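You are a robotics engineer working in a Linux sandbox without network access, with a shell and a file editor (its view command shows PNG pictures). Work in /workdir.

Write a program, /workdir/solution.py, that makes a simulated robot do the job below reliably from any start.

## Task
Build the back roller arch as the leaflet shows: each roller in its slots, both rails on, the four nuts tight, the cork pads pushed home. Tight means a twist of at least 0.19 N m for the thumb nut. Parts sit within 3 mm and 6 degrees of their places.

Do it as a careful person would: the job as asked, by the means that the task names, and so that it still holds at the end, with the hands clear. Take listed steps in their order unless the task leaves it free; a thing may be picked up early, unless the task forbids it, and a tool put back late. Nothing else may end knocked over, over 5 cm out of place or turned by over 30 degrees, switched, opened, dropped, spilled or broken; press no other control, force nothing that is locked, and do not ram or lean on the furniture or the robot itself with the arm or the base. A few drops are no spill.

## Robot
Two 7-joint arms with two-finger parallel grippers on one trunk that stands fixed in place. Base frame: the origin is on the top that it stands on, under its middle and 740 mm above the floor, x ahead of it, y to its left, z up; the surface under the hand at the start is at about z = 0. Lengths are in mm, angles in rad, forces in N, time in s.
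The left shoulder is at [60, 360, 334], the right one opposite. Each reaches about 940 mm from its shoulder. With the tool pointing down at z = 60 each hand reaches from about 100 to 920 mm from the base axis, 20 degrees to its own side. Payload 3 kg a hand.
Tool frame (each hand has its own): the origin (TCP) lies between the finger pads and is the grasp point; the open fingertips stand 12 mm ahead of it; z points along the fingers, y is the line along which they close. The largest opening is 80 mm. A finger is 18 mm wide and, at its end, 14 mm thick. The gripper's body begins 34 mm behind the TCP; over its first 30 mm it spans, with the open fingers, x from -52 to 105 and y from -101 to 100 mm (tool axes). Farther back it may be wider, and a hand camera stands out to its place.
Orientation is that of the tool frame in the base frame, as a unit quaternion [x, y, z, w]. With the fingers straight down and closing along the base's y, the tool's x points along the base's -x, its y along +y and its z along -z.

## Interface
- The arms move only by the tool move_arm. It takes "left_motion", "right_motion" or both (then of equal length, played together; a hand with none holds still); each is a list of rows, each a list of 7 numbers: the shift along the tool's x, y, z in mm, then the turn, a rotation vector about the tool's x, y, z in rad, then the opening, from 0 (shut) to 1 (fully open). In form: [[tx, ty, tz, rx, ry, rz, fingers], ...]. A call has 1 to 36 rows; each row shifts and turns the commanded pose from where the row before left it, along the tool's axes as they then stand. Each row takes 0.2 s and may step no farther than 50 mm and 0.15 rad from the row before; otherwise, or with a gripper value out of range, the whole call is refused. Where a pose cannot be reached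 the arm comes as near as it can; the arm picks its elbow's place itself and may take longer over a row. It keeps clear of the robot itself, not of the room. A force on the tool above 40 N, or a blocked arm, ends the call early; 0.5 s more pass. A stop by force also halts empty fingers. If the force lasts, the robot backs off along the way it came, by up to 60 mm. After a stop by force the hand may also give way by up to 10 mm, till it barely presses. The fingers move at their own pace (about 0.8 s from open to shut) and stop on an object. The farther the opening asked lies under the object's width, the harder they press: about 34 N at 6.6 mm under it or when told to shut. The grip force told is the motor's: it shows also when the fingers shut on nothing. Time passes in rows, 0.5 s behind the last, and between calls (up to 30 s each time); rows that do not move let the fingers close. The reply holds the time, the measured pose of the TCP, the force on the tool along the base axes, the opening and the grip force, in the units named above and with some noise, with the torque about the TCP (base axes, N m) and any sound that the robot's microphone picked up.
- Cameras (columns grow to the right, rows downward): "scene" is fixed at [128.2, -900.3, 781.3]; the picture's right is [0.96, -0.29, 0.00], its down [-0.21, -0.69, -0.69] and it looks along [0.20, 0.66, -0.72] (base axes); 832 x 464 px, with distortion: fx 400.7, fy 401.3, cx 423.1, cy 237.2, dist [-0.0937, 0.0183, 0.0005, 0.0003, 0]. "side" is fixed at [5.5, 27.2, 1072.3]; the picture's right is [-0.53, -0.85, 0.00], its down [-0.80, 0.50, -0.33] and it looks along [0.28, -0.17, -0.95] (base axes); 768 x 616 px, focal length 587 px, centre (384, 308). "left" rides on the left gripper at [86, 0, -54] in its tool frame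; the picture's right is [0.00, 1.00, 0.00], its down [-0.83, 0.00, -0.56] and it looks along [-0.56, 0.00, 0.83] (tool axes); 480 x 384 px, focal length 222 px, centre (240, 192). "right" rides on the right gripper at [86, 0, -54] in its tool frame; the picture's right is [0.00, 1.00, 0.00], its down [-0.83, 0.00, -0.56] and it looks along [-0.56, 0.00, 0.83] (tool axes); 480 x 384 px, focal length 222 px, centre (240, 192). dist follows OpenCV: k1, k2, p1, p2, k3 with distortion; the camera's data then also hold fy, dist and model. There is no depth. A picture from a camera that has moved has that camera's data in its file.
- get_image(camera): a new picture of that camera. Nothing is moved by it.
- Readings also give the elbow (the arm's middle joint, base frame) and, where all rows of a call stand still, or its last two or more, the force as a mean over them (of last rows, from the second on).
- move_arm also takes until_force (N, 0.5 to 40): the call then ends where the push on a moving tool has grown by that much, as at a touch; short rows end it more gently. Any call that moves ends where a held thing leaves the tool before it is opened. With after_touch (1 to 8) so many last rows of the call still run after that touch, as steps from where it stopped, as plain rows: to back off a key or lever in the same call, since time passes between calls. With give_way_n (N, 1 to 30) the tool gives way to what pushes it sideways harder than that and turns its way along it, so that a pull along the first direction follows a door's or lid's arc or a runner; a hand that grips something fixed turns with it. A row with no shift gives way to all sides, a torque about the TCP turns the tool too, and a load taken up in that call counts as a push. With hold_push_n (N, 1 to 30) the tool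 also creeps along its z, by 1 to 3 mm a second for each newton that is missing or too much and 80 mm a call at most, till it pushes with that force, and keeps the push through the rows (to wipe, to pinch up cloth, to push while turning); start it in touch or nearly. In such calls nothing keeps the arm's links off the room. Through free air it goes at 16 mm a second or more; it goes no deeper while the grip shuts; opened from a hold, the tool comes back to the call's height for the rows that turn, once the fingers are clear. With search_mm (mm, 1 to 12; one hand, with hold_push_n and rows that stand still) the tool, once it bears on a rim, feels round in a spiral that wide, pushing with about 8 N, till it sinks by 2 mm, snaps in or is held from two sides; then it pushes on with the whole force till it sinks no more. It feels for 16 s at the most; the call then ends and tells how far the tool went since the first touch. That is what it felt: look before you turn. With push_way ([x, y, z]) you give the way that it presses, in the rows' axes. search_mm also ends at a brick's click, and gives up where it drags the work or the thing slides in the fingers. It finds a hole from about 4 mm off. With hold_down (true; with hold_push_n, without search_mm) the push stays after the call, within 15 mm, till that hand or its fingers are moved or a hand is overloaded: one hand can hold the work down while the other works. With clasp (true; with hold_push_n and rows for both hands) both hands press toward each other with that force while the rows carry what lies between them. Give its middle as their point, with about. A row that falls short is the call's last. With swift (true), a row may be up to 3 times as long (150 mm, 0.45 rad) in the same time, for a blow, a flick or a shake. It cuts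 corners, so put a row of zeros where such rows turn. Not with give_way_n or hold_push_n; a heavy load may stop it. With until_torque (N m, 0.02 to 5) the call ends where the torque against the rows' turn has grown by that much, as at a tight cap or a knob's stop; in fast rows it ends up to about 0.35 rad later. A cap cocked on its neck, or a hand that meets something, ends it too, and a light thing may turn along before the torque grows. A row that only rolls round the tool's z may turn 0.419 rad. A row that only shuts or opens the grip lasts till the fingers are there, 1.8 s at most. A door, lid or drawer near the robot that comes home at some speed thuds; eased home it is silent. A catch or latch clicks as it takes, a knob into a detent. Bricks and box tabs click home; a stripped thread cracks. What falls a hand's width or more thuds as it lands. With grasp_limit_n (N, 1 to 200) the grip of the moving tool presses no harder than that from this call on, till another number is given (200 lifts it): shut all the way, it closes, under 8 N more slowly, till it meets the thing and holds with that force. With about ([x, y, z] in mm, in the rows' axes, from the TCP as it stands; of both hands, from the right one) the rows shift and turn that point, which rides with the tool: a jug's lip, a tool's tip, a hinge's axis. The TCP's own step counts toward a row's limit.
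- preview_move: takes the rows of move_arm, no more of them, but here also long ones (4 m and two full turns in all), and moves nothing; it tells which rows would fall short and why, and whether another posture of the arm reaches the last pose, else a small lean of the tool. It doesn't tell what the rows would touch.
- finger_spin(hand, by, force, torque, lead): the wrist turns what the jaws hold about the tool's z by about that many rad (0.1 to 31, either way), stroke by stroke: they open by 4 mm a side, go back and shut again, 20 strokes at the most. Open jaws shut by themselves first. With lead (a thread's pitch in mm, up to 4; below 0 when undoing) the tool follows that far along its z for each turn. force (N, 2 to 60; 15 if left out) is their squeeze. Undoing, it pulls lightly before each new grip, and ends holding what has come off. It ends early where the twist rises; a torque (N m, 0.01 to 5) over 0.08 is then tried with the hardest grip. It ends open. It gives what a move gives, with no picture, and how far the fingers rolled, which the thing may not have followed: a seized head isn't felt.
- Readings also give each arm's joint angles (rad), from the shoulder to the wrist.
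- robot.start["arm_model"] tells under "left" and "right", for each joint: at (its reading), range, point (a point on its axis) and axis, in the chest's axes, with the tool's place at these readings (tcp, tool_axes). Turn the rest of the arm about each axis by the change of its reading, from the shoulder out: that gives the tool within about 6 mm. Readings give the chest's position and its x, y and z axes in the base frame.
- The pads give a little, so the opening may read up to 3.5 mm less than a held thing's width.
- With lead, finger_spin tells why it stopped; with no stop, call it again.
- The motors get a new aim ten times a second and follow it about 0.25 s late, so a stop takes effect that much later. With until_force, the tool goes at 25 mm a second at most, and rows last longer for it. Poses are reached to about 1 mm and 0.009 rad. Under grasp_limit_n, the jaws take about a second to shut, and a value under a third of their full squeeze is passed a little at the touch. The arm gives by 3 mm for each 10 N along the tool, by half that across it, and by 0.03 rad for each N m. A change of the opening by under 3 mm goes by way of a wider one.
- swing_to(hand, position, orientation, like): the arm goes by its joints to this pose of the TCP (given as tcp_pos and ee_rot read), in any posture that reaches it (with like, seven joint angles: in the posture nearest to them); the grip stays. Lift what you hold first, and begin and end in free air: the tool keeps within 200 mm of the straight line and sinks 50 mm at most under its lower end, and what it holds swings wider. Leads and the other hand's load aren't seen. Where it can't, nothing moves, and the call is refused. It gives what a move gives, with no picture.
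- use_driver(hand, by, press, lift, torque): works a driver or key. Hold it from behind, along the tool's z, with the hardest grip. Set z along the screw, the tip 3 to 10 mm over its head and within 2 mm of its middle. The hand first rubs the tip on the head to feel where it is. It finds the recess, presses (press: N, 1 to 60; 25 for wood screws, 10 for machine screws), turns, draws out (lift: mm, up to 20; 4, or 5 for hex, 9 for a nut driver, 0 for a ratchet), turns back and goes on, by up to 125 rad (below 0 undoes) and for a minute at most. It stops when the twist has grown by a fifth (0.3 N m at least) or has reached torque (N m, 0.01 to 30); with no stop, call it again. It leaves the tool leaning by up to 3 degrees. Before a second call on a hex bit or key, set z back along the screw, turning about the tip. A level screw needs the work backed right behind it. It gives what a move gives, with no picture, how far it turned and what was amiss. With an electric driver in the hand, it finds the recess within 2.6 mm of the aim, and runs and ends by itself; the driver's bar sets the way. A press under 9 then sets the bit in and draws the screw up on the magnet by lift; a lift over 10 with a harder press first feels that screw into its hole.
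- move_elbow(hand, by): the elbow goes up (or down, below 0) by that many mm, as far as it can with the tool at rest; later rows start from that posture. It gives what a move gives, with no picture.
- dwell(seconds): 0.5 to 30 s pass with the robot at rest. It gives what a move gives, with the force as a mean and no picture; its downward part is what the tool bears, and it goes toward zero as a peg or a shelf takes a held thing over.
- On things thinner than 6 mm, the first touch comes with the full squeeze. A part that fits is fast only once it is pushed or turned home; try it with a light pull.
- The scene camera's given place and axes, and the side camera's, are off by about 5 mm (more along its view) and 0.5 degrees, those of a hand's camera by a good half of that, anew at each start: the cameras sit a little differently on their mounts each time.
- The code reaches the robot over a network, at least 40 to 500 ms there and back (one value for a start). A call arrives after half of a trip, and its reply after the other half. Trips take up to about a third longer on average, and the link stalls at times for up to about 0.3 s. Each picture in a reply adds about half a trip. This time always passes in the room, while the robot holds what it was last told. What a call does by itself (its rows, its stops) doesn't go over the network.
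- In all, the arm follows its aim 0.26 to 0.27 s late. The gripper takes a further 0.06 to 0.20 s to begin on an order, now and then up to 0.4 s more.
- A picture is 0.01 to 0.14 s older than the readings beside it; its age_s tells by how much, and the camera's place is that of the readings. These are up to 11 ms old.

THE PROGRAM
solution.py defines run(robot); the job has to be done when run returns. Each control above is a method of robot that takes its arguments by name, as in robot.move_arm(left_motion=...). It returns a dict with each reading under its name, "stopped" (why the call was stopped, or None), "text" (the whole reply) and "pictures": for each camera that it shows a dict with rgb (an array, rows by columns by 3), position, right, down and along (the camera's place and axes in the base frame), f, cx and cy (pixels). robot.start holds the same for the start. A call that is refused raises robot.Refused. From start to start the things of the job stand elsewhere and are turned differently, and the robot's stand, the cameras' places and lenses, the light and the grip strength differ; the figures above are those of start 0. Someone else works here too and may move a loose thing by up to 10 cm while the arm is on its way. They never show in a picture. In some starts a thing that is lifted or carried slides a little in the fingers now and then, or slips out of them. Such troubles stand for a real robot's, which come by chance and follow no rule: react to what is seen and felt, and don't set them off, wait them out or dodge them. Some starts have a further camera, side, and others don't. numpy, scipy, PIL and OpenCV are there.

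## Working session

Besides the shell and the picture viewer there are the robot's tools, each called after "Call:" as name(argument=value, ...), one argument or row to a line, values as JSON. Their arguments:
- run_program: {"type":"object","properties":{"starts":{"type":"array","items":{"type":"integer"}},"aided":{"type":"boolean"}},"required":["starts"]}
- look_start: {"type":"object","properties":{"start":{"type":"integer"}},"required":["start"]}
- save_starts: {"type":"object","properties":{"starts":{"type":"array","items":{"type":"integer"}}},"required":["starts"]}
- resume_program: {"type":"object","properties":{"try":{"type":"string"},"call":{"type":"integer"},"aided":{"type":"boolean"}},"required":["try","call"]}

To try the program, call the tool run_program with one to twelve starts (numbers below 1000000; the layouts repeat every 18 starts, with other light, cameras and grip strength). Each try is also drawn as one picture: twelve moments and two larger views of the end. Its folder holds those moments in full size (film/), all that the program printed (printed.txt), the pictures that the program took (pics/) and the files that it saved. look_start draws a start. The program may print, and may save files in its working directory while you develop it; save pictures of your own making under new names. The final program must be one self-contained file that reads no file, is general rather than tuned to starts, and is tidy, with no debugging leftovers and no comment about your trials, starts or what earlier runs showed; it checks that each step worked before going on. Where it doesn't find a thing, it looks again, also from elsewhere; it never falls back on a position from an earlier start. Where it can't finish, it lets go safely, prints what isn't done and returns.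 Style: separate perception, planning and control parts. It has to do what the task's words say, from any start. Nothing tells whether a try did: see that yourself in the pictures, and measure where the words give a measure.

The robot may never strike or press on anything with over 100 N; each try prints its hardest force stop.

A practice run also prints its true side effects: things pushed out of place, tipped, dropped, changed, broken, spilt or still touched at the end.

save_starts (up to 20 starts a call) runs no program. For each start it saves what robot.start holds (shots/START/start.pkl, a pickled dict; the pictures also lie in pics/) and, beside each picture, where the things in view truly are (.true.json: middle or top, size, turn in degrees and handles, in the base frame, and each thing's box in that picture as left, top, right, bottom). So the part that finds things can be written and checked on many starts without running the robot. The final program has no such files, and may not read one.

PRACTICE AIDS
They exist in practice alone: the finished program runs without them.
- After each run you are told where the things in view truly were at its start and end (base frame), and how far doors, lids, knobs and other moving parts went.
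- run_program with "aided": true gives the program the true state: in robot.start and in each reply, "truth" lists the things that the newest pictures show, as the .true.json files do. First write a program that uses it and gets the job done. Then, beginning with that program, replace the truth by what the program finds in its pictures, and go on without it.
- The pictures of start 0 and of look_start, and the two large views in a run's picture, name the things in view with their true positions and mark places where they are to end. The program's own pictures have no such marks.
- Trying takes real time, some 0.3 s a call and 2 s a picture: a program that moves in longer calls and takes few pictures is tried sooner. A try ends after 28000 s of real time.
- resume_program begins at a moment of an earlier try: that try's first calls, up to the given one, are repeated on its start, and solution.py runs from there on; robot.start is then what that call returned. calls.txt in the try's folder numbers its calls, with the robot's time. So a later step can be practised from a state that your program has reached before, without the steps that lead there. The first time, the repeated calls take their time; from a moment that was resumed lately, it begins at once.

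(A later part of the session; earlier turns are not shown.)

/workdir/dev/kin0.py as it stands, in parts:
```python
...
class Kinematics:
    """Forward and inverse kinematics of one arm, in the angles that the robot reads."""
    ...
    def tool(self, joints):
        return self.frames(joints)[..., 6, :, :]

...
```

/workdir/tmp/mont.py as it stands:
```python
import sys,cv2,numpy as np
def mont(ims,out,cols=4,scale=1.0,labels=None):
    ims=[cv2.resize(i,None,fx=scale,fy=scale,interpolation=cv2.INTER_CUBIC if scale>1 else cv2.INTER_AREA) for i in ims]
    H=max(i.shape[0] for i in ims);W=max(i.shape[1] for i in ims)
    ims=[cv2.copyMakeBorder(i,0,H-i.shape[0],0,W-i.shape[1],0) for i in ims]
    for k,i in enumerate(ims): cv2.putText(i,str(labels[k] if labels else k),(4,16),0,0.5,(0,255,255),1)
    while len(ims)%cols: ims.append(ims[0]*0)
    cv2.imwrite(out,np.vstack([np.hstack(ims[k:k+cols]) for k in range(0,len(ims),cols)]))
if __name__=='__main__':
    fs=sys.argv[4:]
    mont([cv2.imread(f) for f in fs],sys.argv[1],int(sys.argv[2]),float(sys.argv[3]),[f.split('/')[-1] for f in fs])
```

View /workdir/tmp/m.png

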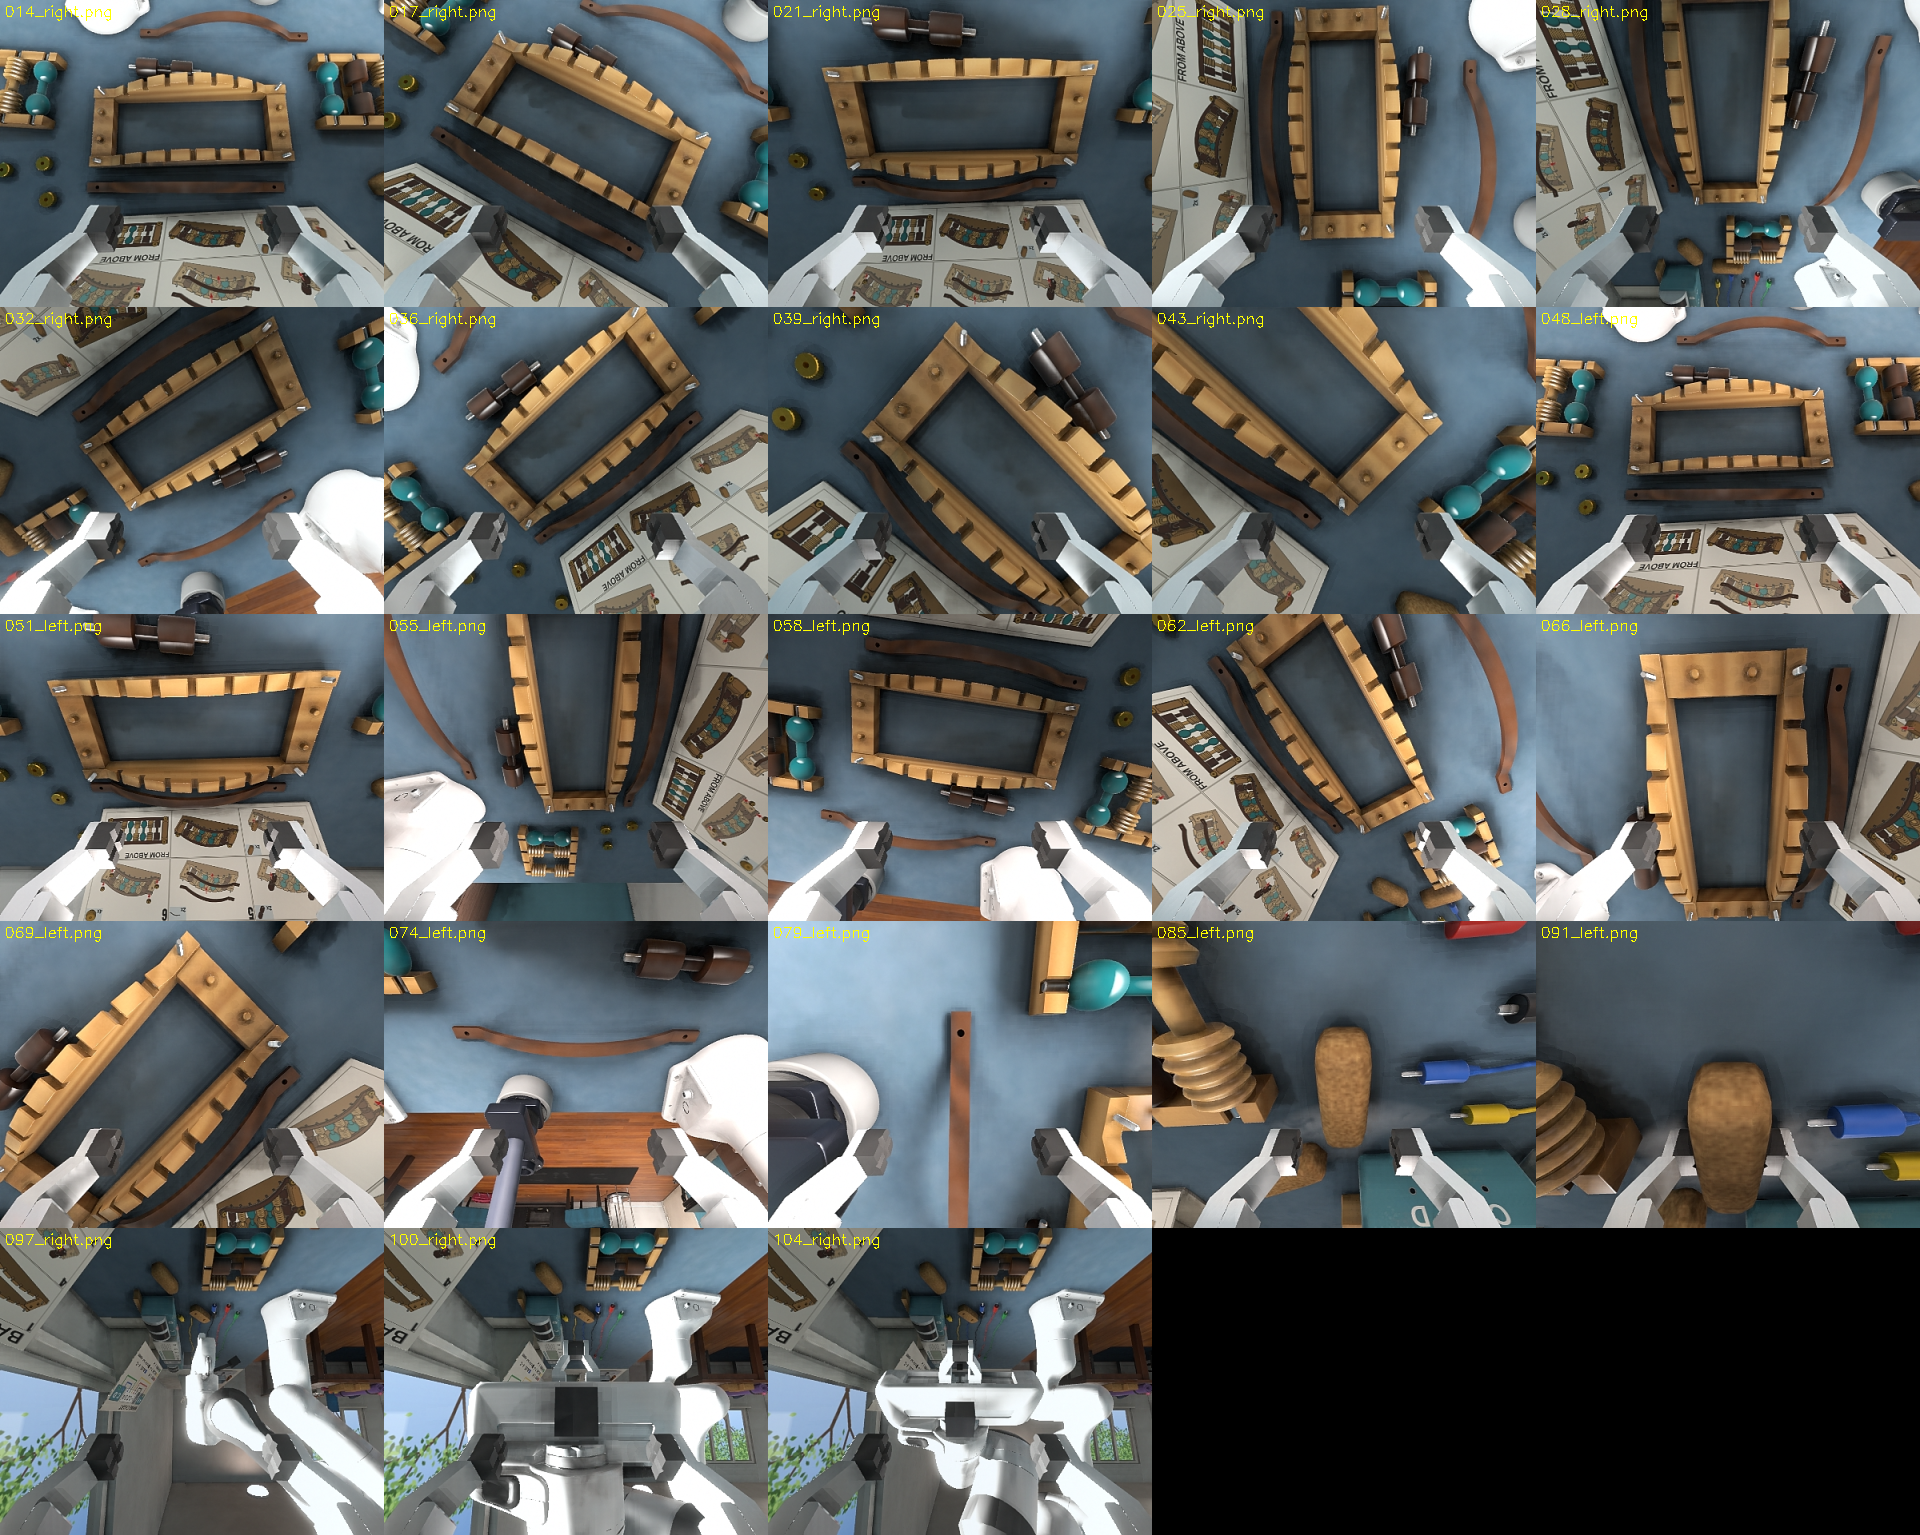

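```bash
cd /workdir; mkdir -p src; cat > dev/fit0.py <<'E'
import numpy as np, cv2, pickle, sys
from scipy.spatial import ConvexHull
from scipy.spatial.transform import Rotation as Rot
from scipy.optimize import least_squares
from scipy.ndimage import gaussian_filter1d
sys.path.insert(0,'/workdir/tmp')
from mont import mont
np.set_printoptions(precision=2,suppress=True,linewidth=170)
def pose(p=(0,0,0),R=None):
    o=np.eye(4);o[:3,3]=p
    if R is not None:o[:3,:3]=R
    return o
def tw(v): return pose(v[:3],Rot.from_rotvec(np.array(v[3:])/1000).as_matrix())
def flat(x,y,a,z=0): return pose((x,y,z),Rot.from_rotvec([0,0,np.radians(a)]).as_matrix())
def ap(T,p): return p@T[:3,:3].T+T[:3,3]
def campose(p):
    R=np.stack([p['right'],p['down'],p['along']],1);u,s,vt=np.linalg.svd(R)
    return pose(p['position'],u@vt)
def proj(C,P,f=222.4,c=(239.5,191.5)):
    q=(P-C[:3,3])@C[:3,:3]
    return q[:,:2]/np.maximum(q[:,2:],1)*f+c
def box(x,y,z): return np.array([(a,b,c) for a in x for b in y for c in z],float)
def prism(xz,y): return np.array([(a,b,c) for a,c in xz for b in y],float)
def lathe(prof,axis=2,at=(0,0,0),n=24):
    a=np.arange(n)*2*np.pi/n
    P=np.array([(r*np.cos(t),r*np.sin(t),h) for h,r in prof for t in a])
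    if axis==0:P=P[:,[2,0,1]]
    return P+at
class Mesh:
    def __init__(s,pieces,step=3):
        s.planes=[];I=[];J=[];Tt=[];N1=[];N2=[];PC=[];off=0
        for k,v in enumerate(pieces):
            h=ConvexHull(v);s.planes.append(np.unique(h.equations.round(6),axis=0))
            for f,(sx,nb) in enumerate(zip(h.simplices,h.neighbors)):
                for e in range(3):
                    g=nb[e]
                    if g<f or h.equations[f,:3]@h.equations[g,:3]>0.99999: continue
                    i,j=np.delete(sx,e);n=max(1,int(round(np.linalg.norm(v[i]-v[j])/step)))
                    for t in (np.arange(n)+.5)/n:
                        I.append(i+off);J.append(j+off);Tt.append(t);N1.append(h.equations[f,:3]);N2.append(h.equations[g,:3]);PC.append(k)
            off+=len(v)
        s.I,s.J,s.t,s.n1,s.n2,s.pc=map(np.array,(I,J,Tt,N1,N2,PC))
        P,_=s.pts(pieces);keep=np.ones(len(P),bool)
        for k,pl in enumerate(s.planes): keep&=~(((P@pl[:,:3].T+pl[:,3]).max(1)<0.05)&(s.pc!=k))
        for a in 'I J t n1 n2 pc'.split(): setattr(s,a,getattr(s,a)[keep])
    def pts(s,pieces):
        V=np.vstack(pieces);d=V[s.J]-V[s.I]
        return V[s.I]+d*s.t[:,None],d/np.linalg.norm(d,axis=1,keepdims=True)
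    def hides(s,P,eye):
        hid=np.zeros(len(P),bool);D=eye-P
        for pl in s.planes:
            a=P@pl[:,:3].T+pl[:,3]+0.05;b=D@pl[:,:3].T
            with np.errstate(all='ignore'): t=-a/b
            hid|=np.maximum(np.where(b<0,t,0).max(1),0)<np.minimum(np.where(b>=0,t,1).min(1),1)
        return hid
FM=np.ones((384,480),np.uint8)
for sg in(0,1):
    pl=np.array([(0,345),(80,285),(105,248),(160,248),(165,290),(150,325),(95,384),(0,384)])
    if sg: pl[:,0]=480-pl[:,0]
    cv2.fillPoly(FM,[pl],0)
def measure(img,uv,n,rng):
    s=np.arange(-rng-2,rng+2.01,0.25)
    t=np.stack([-n[:,1],n[:,0]],1)
    pr=0
    for o in(-0.7,0,0.7):
        g=(uv[:,None]+n[:,None]*s[None,:,None]+o*t[:,None]).astype(np.float32)
        pr=pr+cv2.remap(img.astype(np.float32),g[...,0],g[...,1],cv2.INTER_LINEAR,borderMode=cv2.BORDER_REPLICATE)/3
    g=np.linalg.norm(gaussian_filter1d(pr,2.2,axis=1,order=1),axis=2)*4
    pk=(g[:,1:-1]>=g[:,:-2])&(g[:,1:-1]>g[:,2:])&(np.abs(s[1:-1])<=rng)
    sc=np.where(pk,np.sqrt(g[:,1:-1])*np.exp(-(s[1:-1]/rng)**2),0)
    k=sc.argmax(1)+1;r=np.arange(len(k))
    a,b,c=g[r,k-1],g[r,k],g[r,k+1]
    return s[k]+0.25*0.5*(a-c)/np.minimum(a-2*b+c,-1e-6),np.where(sc.max(1)>0,b,0)
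def solve(views,objs,prm,free,rngs=(6,4,3,2,1.5,1.5),prior={},out=None,show=None,scale=2,perview=False,crop=None):
    """objs: list of (shape_fn(prm), pose_fn(prm)); views: dict(img,C,cam)"""
    def cam(p,i):
        v=views[i];C=v['C']@tw([p.get(v['cam']+str(k),0) for k in range(6)])
        return pose([p.get(f'v{i}_{k}',0) for k in range(3)])@C
    def pj(p,i,P): return proj(cam(p,i),P,p.get('f',222.4),(p.get('cx',239.5),p.get('cy',191.5)))
    for k in free: prm.setdefault(k,0.0)
    for rng in rngs:
        cache={};obs=[];vis=[]
        ms=[cache.setdefault(f,None) or cache.__setitem__(f,Mesh(f(prm))) or cache[f] for f,_ in objs]
        Ts=[g(prm) for _,g in objs]
        for i,v in enumerate(views):
            C=cam(prm,i);im=cv2.resize(v['img'][...,::-1],None,fx=scale,fy=scale,interpolation=cv2.INTER_CUBIC);alluv=[]
            for o,(f,g) in enumerate(objs):
                if 'only' in v and o not in v['only']: continue
                m=ms[o];T=Ts[o];P,D=m.pts(f(prm));eye=ap(np.linalg.inv(T),C[:3,3])
                a=((eye-P)*m.n1).sum(1);b=((eye-P)*m.n2).sum(1)
                idx=np.nonzero((a*b<0)|((a>0)&(b>0)&((m.n1*m.n2).sum(1)<0.6)))[0]
                W=ap(T,P[idx]);uv=pj(prm,i,W)
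                ok=(uv>4).all(1)&(uv<(475,379)).all(1)&((W-C[:3,3])@C[:3,2]>10);ok[ok]=v.get('mask',FM)[uv[ok,1].astype(int),uv[ok,0].astype(int)]>0
                for o2 in range(len(objs)):
                    if 'only' in v and o2 not in v['only']: continue
                    Ti=np.linalg.inv(Ts[o2]);ok[ok]=~ms[o2].hides(ap(Ti,W[ok]),ap(Ti,C[:3,3]))
                idx=idx[ok];uv=uv[ok]
                if len(idx)<3: continue
                t=pj(prm,i,ap(T,P[idx]+D[idx]*0.1))-uv;ln=np.linalg.norm(t,axis=1,keepdims=True);t/=ln;n=np.stack([-t[:,1],t[:,0]],1)
                d,gm=measure(v['img'],uv,n,rng);k=gm>6
                obs.append((i,o,idx[k],(uv+n*d[:,None])[k],n[k],np.minimum(gm[k]/25,1)*np.minimum(1,ln[k,0]*15)))
                alluv.append(uv)
                for q,kk,dd in zip(uv,k,d): cv2.circle(im,tuple((((q+.5)*scale-.5)*16).round().astype(int)),8,(0,255,0) if kk and abs(dd)<0.6 else (0,0,255),-1,16,4)
            if crop and alluv:
                c=np.clip(np.vstack(alluv).mean(0),crop,(480-crop,384-crop)).astype(int)*scale;im=im[c[1]-crop*scale:c[1]+crop*scale,c[0]-crop*scale:c[0]+crop*scale]
            vis.append(im)
        def res(x):
            p=dict(prm,**dict(zip(free,x)));PW=[ap(g(p),ms[o].pts(f(p))[0]) for o,(f,g) in enumerate(objs)]
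            r=[((pj(p,i,PW[o][idx])-q)*n).sum(1)*w for i,o,idx,q,n,w in obs]
            return np.concatenate(r+[(x-x0)*0.05]+[[(p[k]-m)/s for k,(m,s) in prior.items()]])
        x0=np.array([prm[k] for k in free],float)
        if free:
            r=least_squares(res,x0,loss='cauchy',f_scale=max(0.25,rng/5),max_nfev=8)
            prm.update(zip(free,r.x))
    if free: print('n',len(r.fun),'med',np.median(np.abs(r.fun)).round(3),' '.join(f'{k}={prm[k]:.2f}' for k in free if k[0]!='v'))
    if out: mont([vis[k] for k in show],out,2 if not crop else 4)
    return prm
def load(run,tags=None):
    return [dict(img=l['pictures'][l['cam']]['rgb'],C=campose(l['pictures'][l['cam']]),cam=l['cam'][0],last=l['last'],tag=l['tag'],hand=l['cam']) for l in pickle.load(open(f'/workdir/runs/{run}/log.pkl','rb')) if tags is None or l['tag'] in tags]
E
cat > dev/fitframe.py <<'E'
from fit0 import *
def frame(p):
    g=lambda k:p[k]
    def top(x): u=(x/p['xa'])**2; return p['H']-(p['H']-p['h0'])*(u*(1-p['b4'])+p['b4']*u*u)
    out=[]
    for sy in(1,-1):
        y=(sy*p['Wi'],sy*p['W'])
        for sx in(1,-1):
            S=np.array([sx,1,1])
            out.append(box((p['xa'],p['L']),y,(0,p['h0']))*S)
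            for k in range(4):
                a=k*p['pitch']+p['s'];b=(k+1)*p['pitch']-p['s'];c=p['c']
                pr=[(a,0),(a,top(a)-p['cz']),(a+c,top(a+c))]
                pr+=[((a+b)/2,top((a+b)/2)),(b-c,top(b-c)),(b,top(b)-p['cz']),(b,0)] if k<3 else [(p['xa'],p['h0']),(p['xa'],0)]
                out.append(prism(pr,y)*S)
            out.append(lathe([(p['h0'],p['rs']),(p['hs']-2,p['rs']),(p['hs'],p['rs']-1.2)],at=(sx*p['xs'],sy*p['ys'],0),n=16))
            out.append(lathe([(p['hb'],p['rp']),(p['hp']-1,p['rp']),(p['hp'],p['rp']-1)],at=(sx*p['xp'],sy*p['yp'],0),n=16))
        for k in range(-3,4): out.append(box((k*p['pitch']-p['s'],k*p['pitch']+p['s']),y,(0,p['d%d'%abs(k)])))
        out.append(box((sy*p['xb'],sy*p['Lb']),(-p['Wi'],p['Wi']),(0,p['hb'])))
    return out
if __name__=='__main__':
    V=load('004_start0',['frame'])
    p=dict(L=185,Lb=185,W=75,Wi=57,h0=28,xa=150,H=75,b4=0.05,pitch=42,s=4.6,c=1.2,cz=3,d0=62,d1=58,d2=48,d3=29,xb=149,hb=24,xs=168,ys=66,rs=3,hs=50,xp=167,yp=26,rp=4,hp=34,x=348,y=-170,a=-88)
    ob=[(frame,lambda p:flat(p['x'],p['y'],p['a']))]
    he=[c+str(k) for c in 'lr' for k in range(6)]
    solve(V,ob,p,['x','y','a']+he,(6,4))
    solve(V,ob,p,list(p),(4,3,2,2,1.5,1.5),out='/workdir/tmp/m.png',show=[7,8,14,15])
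    pickle.dump(p,open('/workdir/tmp/pf.pkl','wb'))
E
cd dev; time python3 fitframe.py
```

```text
n 21630 med 0.515 x=347.97 y=-169.46 a=-88.31 l0=-0.33 l1=-0.81 l2=3.45 l3=-5.05 l4=-4.43 l5=4.29 r0=-1.09 r1=-0.55 r2=3.25 r3=-4.13 r4=4.15 r5=-3.20
n 20256 med 0.197 L=185.20 Lb=185.11 W=75.15 Wi=57.27 h0=28.56 xa=145.11 H=73.17 b4=0.01 pitch=39.96 s=6.68 c=-2.30 cz=4.31 d0=63.14 d1=59.80 d2=49.63 d3=33.14 xb=148.52 hb=24.61 xs=165.78 ys=65.95 rs=3.11 hs=49.70 xp=167.04 yp=25.96 rp=3.60 hp=36.46 x=348.01 y=-169.29 a=-88.27 l0=-0.56 l1=-0.29 l2=3.76 l3=-3.08 l4=-3.60 l5=3.72 r0=-0.88 r1=0.32 r2=3.71 r3=-1.38 r4=3.57 r5=-4.13
real	0m11.628s
user	0m19.592s
sys	0m0.285s
```

View /workdir/tmp/m.png

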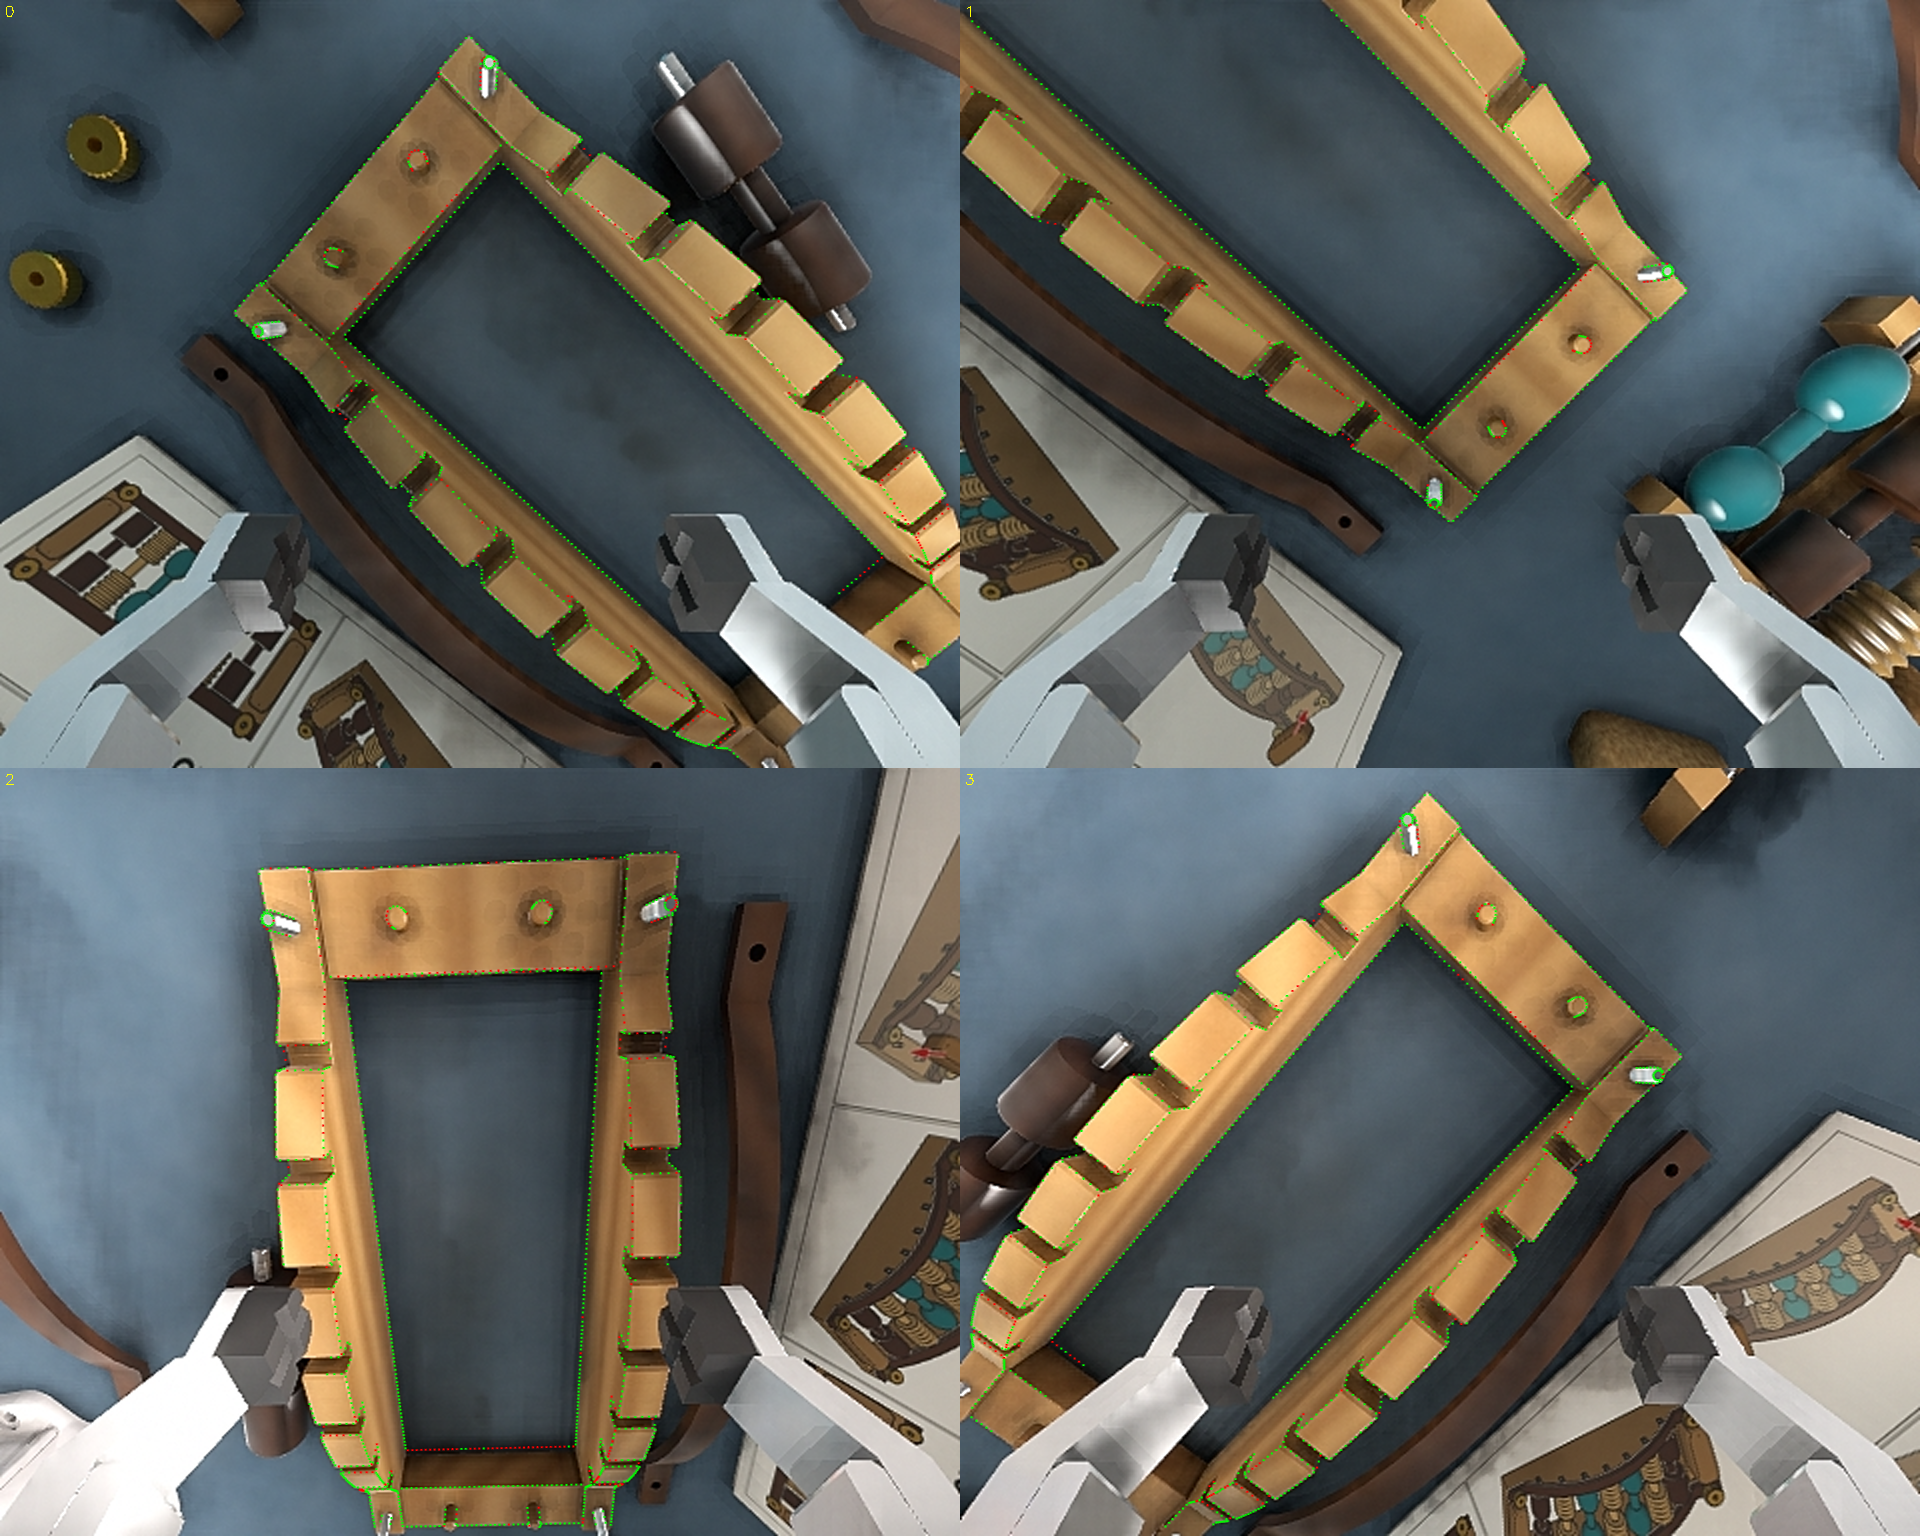

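```bash
cd /workdir/dev; sed -i "s/(-p\['Wi'\],p\['Wi'\]),(0,p\['hb'\])/(-p['Wi'],p['Wi']),(p.get('zb',0),p['hb'])/" fitframe.py; cat > t1.py <<'E'
from fitframe import *
exec(open('kin0.py').read())
V=load('004_start0',['frame'])
p=pickle.load(open('/workdir/tmp/pf.pkl','rb'));p.update(s=4.6,c=2.0,cz=3,H=74,zb=2,f=222.4,cx=239.5,cy=191.5,xb=149)
ob=[(frame,lambda p:flat(p['x'],p['y'],p['a']))]
pv=[f'v{i}_{k}' for i in range(len(V)) for k in range(3)]
solve(V,ob,p,list(p)+pv,(2,2,1.5,1.5),prior={k:(0,1.0) for k in pv},out='/workdir/tmp/m.png',show=[2,7],scale=4)
pickle.dump(p,open('/workdir/tmp/pf2.pkl','wb'))
d=pickle.load(open('/workdir/shots/0/start.pkl','rb'))
K={h:Kinematics(d['arm_model'][h],[0,0,334]) for h in('left','right')}
A=[]
for i,v in enumerate(V):
    h=v['hand'];T=K[h].tool(v['last'][h+'_joint angles']);C=v['C']
    Rc=np.array([[0,-0.8274,-0.5616],[1,0,0],[0,-0.5616,0.8274]])
    Rt=C[:3,:3]@Rc.T;tc=C[:3,3]-Rt@[86,0,-53.7]
    Rq=Rot.from_quat(v['last'][h+'_ee_rot']).as_matrix()
    print(h[0],np.array([p[f'v{i}_{k}'] for k in range(3)]),'tcp-cam',v['last'][h+'_tcp_pos']-tc,'fk-cam',T[:3,3]-tc,'rot q',Rot.from_matrix(Rq@Rt.T).as_rotvec()*1000,'fk',Rot.from_matrix(T[:3,:3]@Rt.T).as_rotvec()*1000)
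im=cv2.imread('/workdir/tmp/m.png');cv2.imwrite('/workdir/tmp/m.png',im[250:1000,200:1700])
E
time python3 t1.py
```

```text
n 20883 med 0.133 L=185.24 Lb=184.79 W=75.23 Wi=57.13 h0=27.44 xa=145.09 H=72.16 b4=-0.00 pitch=39.96 s=6.13 c=-1.75 cz=8.59 d0=62.02 d1=58.77 d2=48.61 d3=31.36 xb=148.06 hb=24.11 xs=166.00 ys=66.08 rs=3.10 hs=48.28 xp=167.06 yp=25.93 rp=3.59 hp=35.26 x=347.99 y=-169.23 a=-88.28 l0=-0.48 l1=-0.71 l2=4.11 l3=-2.89 l4=-3.55 l5=3.74 r0=-0.95 r1=0.40 r2=4.12 r3=-0.26 r4=4.30 r5=-3.92 zb=2.68 f=223.00 cx=239.58 cy=191.40
r [ 0.62 -0.19  0.21] tcp-cam [-0.42 -0.79 -0.25] fk-cam [-0.11 -0.7  -0.02] rot q [ 0.26 -0.75 -0.15] fk [-0.12 -0.17  0.76]
r [ 0.41  0.06 -0.24] tcp-cam [-0.44 -0.66 -0.35] fk-cam [-1.2   0.09 -0.22] rot q [ 0.81  1.1  -1.59] fk [-0.09  1.52  1.67]
r [-0.61 -0.06 -0.08] tcp-cam [-0.15 -0.62 -0.3 ] fk-cam [-0.43 -0.26 -0.56] rot q [ 0.11 -1.13 -0.78] fk [-0.    1.29  1.03]
r [-0.01  0.44  0.05] tcp-cam [-0.26 -0.41 -0.18] fk-cam [-0.25 -1.22 -0.67] rot q [-0.77 -1.5  -0.37] fk [-2.19  0.86  0.03]
r [-0.17 -0.06 -0.04] tcp-cam [-0.07 -0.3  -0.14] fk-cam [ 0.   -0.4  -0.19] rot q [-1.34 -0.4  -0.11] fk [ 0.25 -0.05 -1.49]
r [ 0.04 -0.05  0.02] tcp-cam [-0.05 -0.72 -0.15] fk-cam [-0.14 -0.78 -0.54] rot q [-2.33 -2.21 -1.37] fk [-1.37 -1.12 -0.58]
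r [-0.35 -0.03 -0.04] tcp-cam [-0.17 -0.27 -0.3 ] fk-cam [-0.25 -0.22 -0.39] rot q [0.6  1.13 0.55] fk [0.37 0.85 0.32]
r [-0.11  0.01 -0.02] tcp-cam [-0.41 -0.78  0.04] fk-cam [-0.58 -1.21 -0.47] rot q [-0.46  0.03  1.49] fk [-1.08  1.9   0.17]
r [-0.05  0.1  -0.07] tcp-cam [-0.24 -0.3  -0.22] fk-cam [-0.48 -0.53 -0.37] rot q [-0.97 -0.13 -0.87] fk [-1.01  1.42  0.16]
l [ 1.02 -0.06  0.01] tcp-cam [-0.08 -0.59 -0.06] fk-cam [-0.06 -0.3   0.35] rot q [ 0.66 -0.14  1.  ] fk [-0.26  0.77 -0.49]
l [-0.25  0.05  0.1 ] tcp-cam [ 0.58 -0.29  0.08] fk-cam [-0.09 -0.64 -0.01] rot q [-0.62  2.47  0.87] fk [ 0.06  1.15 -1.7 ]
l [ 0.15  0.31 -0.17] tcp-cam [ 0.26 -0.37 -0.08] fk-cam [ 0.56 -0.15 -0.19] rot q [0.95 0.06 0.06] fk [1.49 0.87 1.33]
l [ 0.03 -0.01  0.05] tcp-cam [ 0.13 -0.54 -0.12] fk-cam [ 0.37 -0.55  0.12] rot q [-1.32 -0.22  0.95] fk [ 0.68 -1.73 -1.  ]
l [ 0.12  0.04 -0.2 ] tcp-cam [ 0.3  -0.45 -0.29] fk-cam [ 0.29 -1.1   0.96] rot q [-1.84  0.55  0.79] fk [-3.64 -0.11  0.04]
l [-0.05 -0.02  0.02] tcp-cam [-0.04 -0.39  0.33] fk-cam [ 0.09 -0.68  0.68] rot q [ 2.05  0.37 -1.74] fk [ 0.15 -0.93 -1.18]
l [ 0.15 -0.14 -0.04] tcp-cam [-0.01 -0.25  0.2 ] fk-cam [ 0.64 -0.11 -0.21] rot q [0.6  0.84 1.69] fk [1.6  0.43 0.95]
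real	0m12.162s
user	0m17.981s
sys	0m0.450s
```

View /workdir/tmp/m.png

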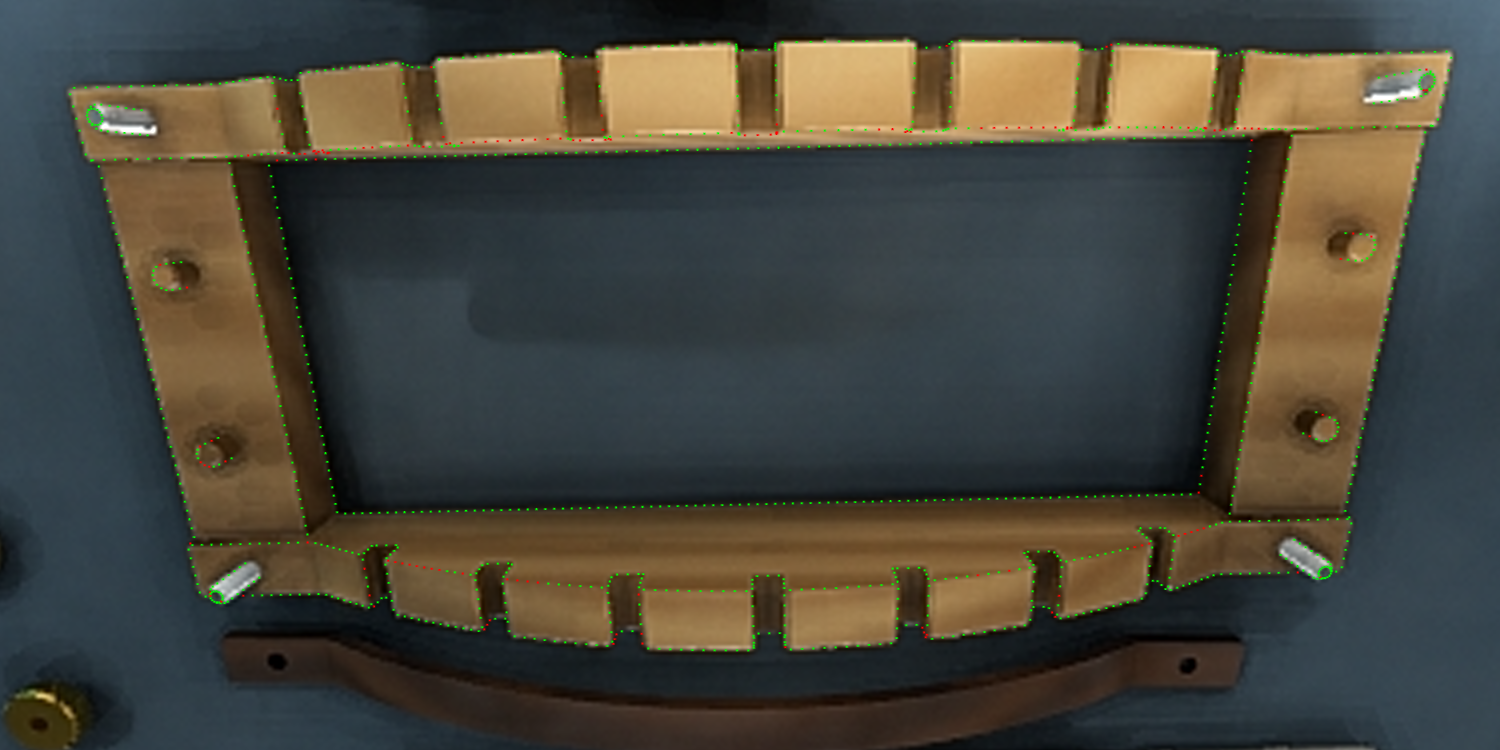

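```bash
cd /workdir/dev; cat > t2.py <<'E'
from fitframe import *
p0=pickle.load(open('/workdir/tmp/pf2.pkl','rb'))
V4=load('004_start0',['frame','rail','pad','held']);V3=load('003_start0')
V=V4+V3
FR=frame(p0);fr=(lambda p:FR,lambda p:flat(p0['x'],p0['y'],p0['a']))
base={k:v for k,v in p0.items() if k[0] in 'v' or k in 'l0 l1 l2 l3 l4 l5 r0 r1 r2 r3 r4 r5 f cx cy'.split()}
def rail(p):
    out=[];y=(-p['w'],p['w']);xs=np.linspace(-p['xa'],p['xa'],21);z=p['H']*(1-(xs/p['xa'])**2)
    for i in range(20): out.append(prism([(xs[i],z[i]),(xs[i+1],z[i+1]),(xs[i],z[i]+p['t2']),(xs[i+1],z[i+1]+p['t2'])],y))
    for s in(1,-1):
        out.append(box((s*p['xa'],s*p['L']),y,(0,p['t'])))
        out.append(lathe([(p['t']-1,p['rh']),(p['t']+0.1,p['rh'])],at=(s*p['xh'],0,0),n=16))
    return out
def both(ps): return ps+[q*[-1,1,1] for q in ps]
def shaft(p): return both([lathe([(50,p['ra']),(p['La']-1,p['ra']),(p['La'],p['ra']-1)],0)])+[lathe([(-20,p['rw']),(20,p['rw'])],0)]
def smooth(p): return shaft(p)+both([lathe([(p['x0'],p['r']-p['c']),(p['x0']+p['c'],p['r']),(p['x1']-p['c'],p['r']),(p['x1'],p['r']-p['c'])],0,n=32)])
def ball(p):
    t=np.linspace(0.2,np.pi-0.2,14)
    return shaft(p)+both([lathe(list(zip(p['bx']+p['ba']*np.cos(t),p['br']*np.sin(t))),0,n=32)])
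def ridged(p):
    o=[]
    for k in range(5):
        c=p['gx']+(k-2)*p['gp'];h=p['gp']/2
        o.append(lathe([(c-h,p['g0']),(c-p['gf'],p['g1']),(c+p['gf'],p['g1']),(c+h,p['g0'])],0,n=32))
    return shaft(p)+both(o)
def nut(p): return [lathe([(p['n0'],p['nr']),(p['n1'],p['nr'])],n=32),lathe([(p['n1']-1,p['nh']),(p['n1']+.1,p['nh'])],n=16)]
def at(n,z=0): return lambda p:flat(p[n+'x'],p[n+'y'],p.get(n+'a',0),p.get(n+'z',z))
w=sys.argv[1]
if w=='rail':
    q=dict(w=9,xa=145,H=45,t=6,t2=6,L=185,xh=166,rh=3.5,Ax=134,Ay=-98,Aa=-91,Bx=465,By=-180,Ba=-90)
    solve(V[:18],[(rail,at('A')),(rail,at('B')),fr],dict(base,**q),list(q),(3,2,1.5,1.5),out='/workdir/tmp/m1.png',show=[16,17])
if w=='roll':
    q=dict(ra=4,La=74,rw=8,x0=13,x1=55,r=18,c=1.5,bx=34,ba=21,br=17.5,gx=34,gp=8.4,g0=14,g1=18,gf=1,Ax=275,Ay=159,Aa=0,Az=24,Bx=275,By=103,Ba=0,Bz=24,Cx=275,Cy=215,Ca=0,Cz=24,Dx=228,Dy=-224,Da=85,Dz=18)
    b={k:v for k,v in base.items() if k[0]!='v'}
    solve(V3[1:6]+[V3[11],V4[7],V4[16]],[(smooth,at('A')),(ball,at('B')),(ridged,at('C')),(smooth,at('D'))],dict(b,**q),list(q),(4,3,2,1.5,1.5),out='/workdir/tmp/m2.png',show=[2,4])
if w=='nut':
    q=dict(n0=5,n1=15,nr=13,nh=3,Ax=421,Ay=-448,Bx=487,By=-432,Cx=433,Cy=-521,Dx=598,Dy=-417)
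    b={k:v for k,v in base.items() if k[0]!='v'}
    solve([V3[12]]+V3[16:19]+[V4[7]],[(nut,at(c)) for c in 'ABCD'],dict(b,**q),list(q),(4,3,2,1.5,1.5),out='/workdir/tmp/m3.png',show=[2,3])
E
for w in rail roll nut; do python3 t2.py $w; done; python3 -c "
import cv2,numpy as np
cv2.imwrite('../tmp/m.png',np.vstack([cv2.imread('../tmp/m1.png')[150:450],cv2.imread('../tmp/m2.png')[80:560],cv2.imread('../tmp/m3.png')[150:]]))"
```

```text
n 30455 med 0.12 w=9.08 xa=143.64 H=43.83 t=4.96 t2=6.76 L=185.12 xh=166.03 rh=3.28 Ax=133.15 Ay=-97.42 Aa=-91.12 Bx=465.03 By=-179.15 Ba=-89.94
n 2973 med 0.185 ra=3.97 La=73.70 rw=7.07 x0=14.16 x1=55.65 r=18.08 c=1.98 bx=34.89 ba=22.86 br=18.11 gx=34.96 gp=8.42 g0=14.77 g1=17.89 gf=0.68 Ax=274.76 Ay=159.93 Aa=0.14 Az=22.80 Bx=274.80 By=104.02 Ba=0.17 Bz=22.79 Cx=274.81 Cy=215.74 Ca=0.11 Cz=22.90 Dx=228.47 Dy=-223.41 Da=85.30 Dz=16.79
n 900 med 0.327 n0=4.16 n1=12.89 nr=13.05 nh=3.19 Ax=421.32 Ay=-447.26 Bx=487.06 By=-431.32 Cx=433.35 Cy=-520.59 Dx=598.98 Dy=-415.97
```

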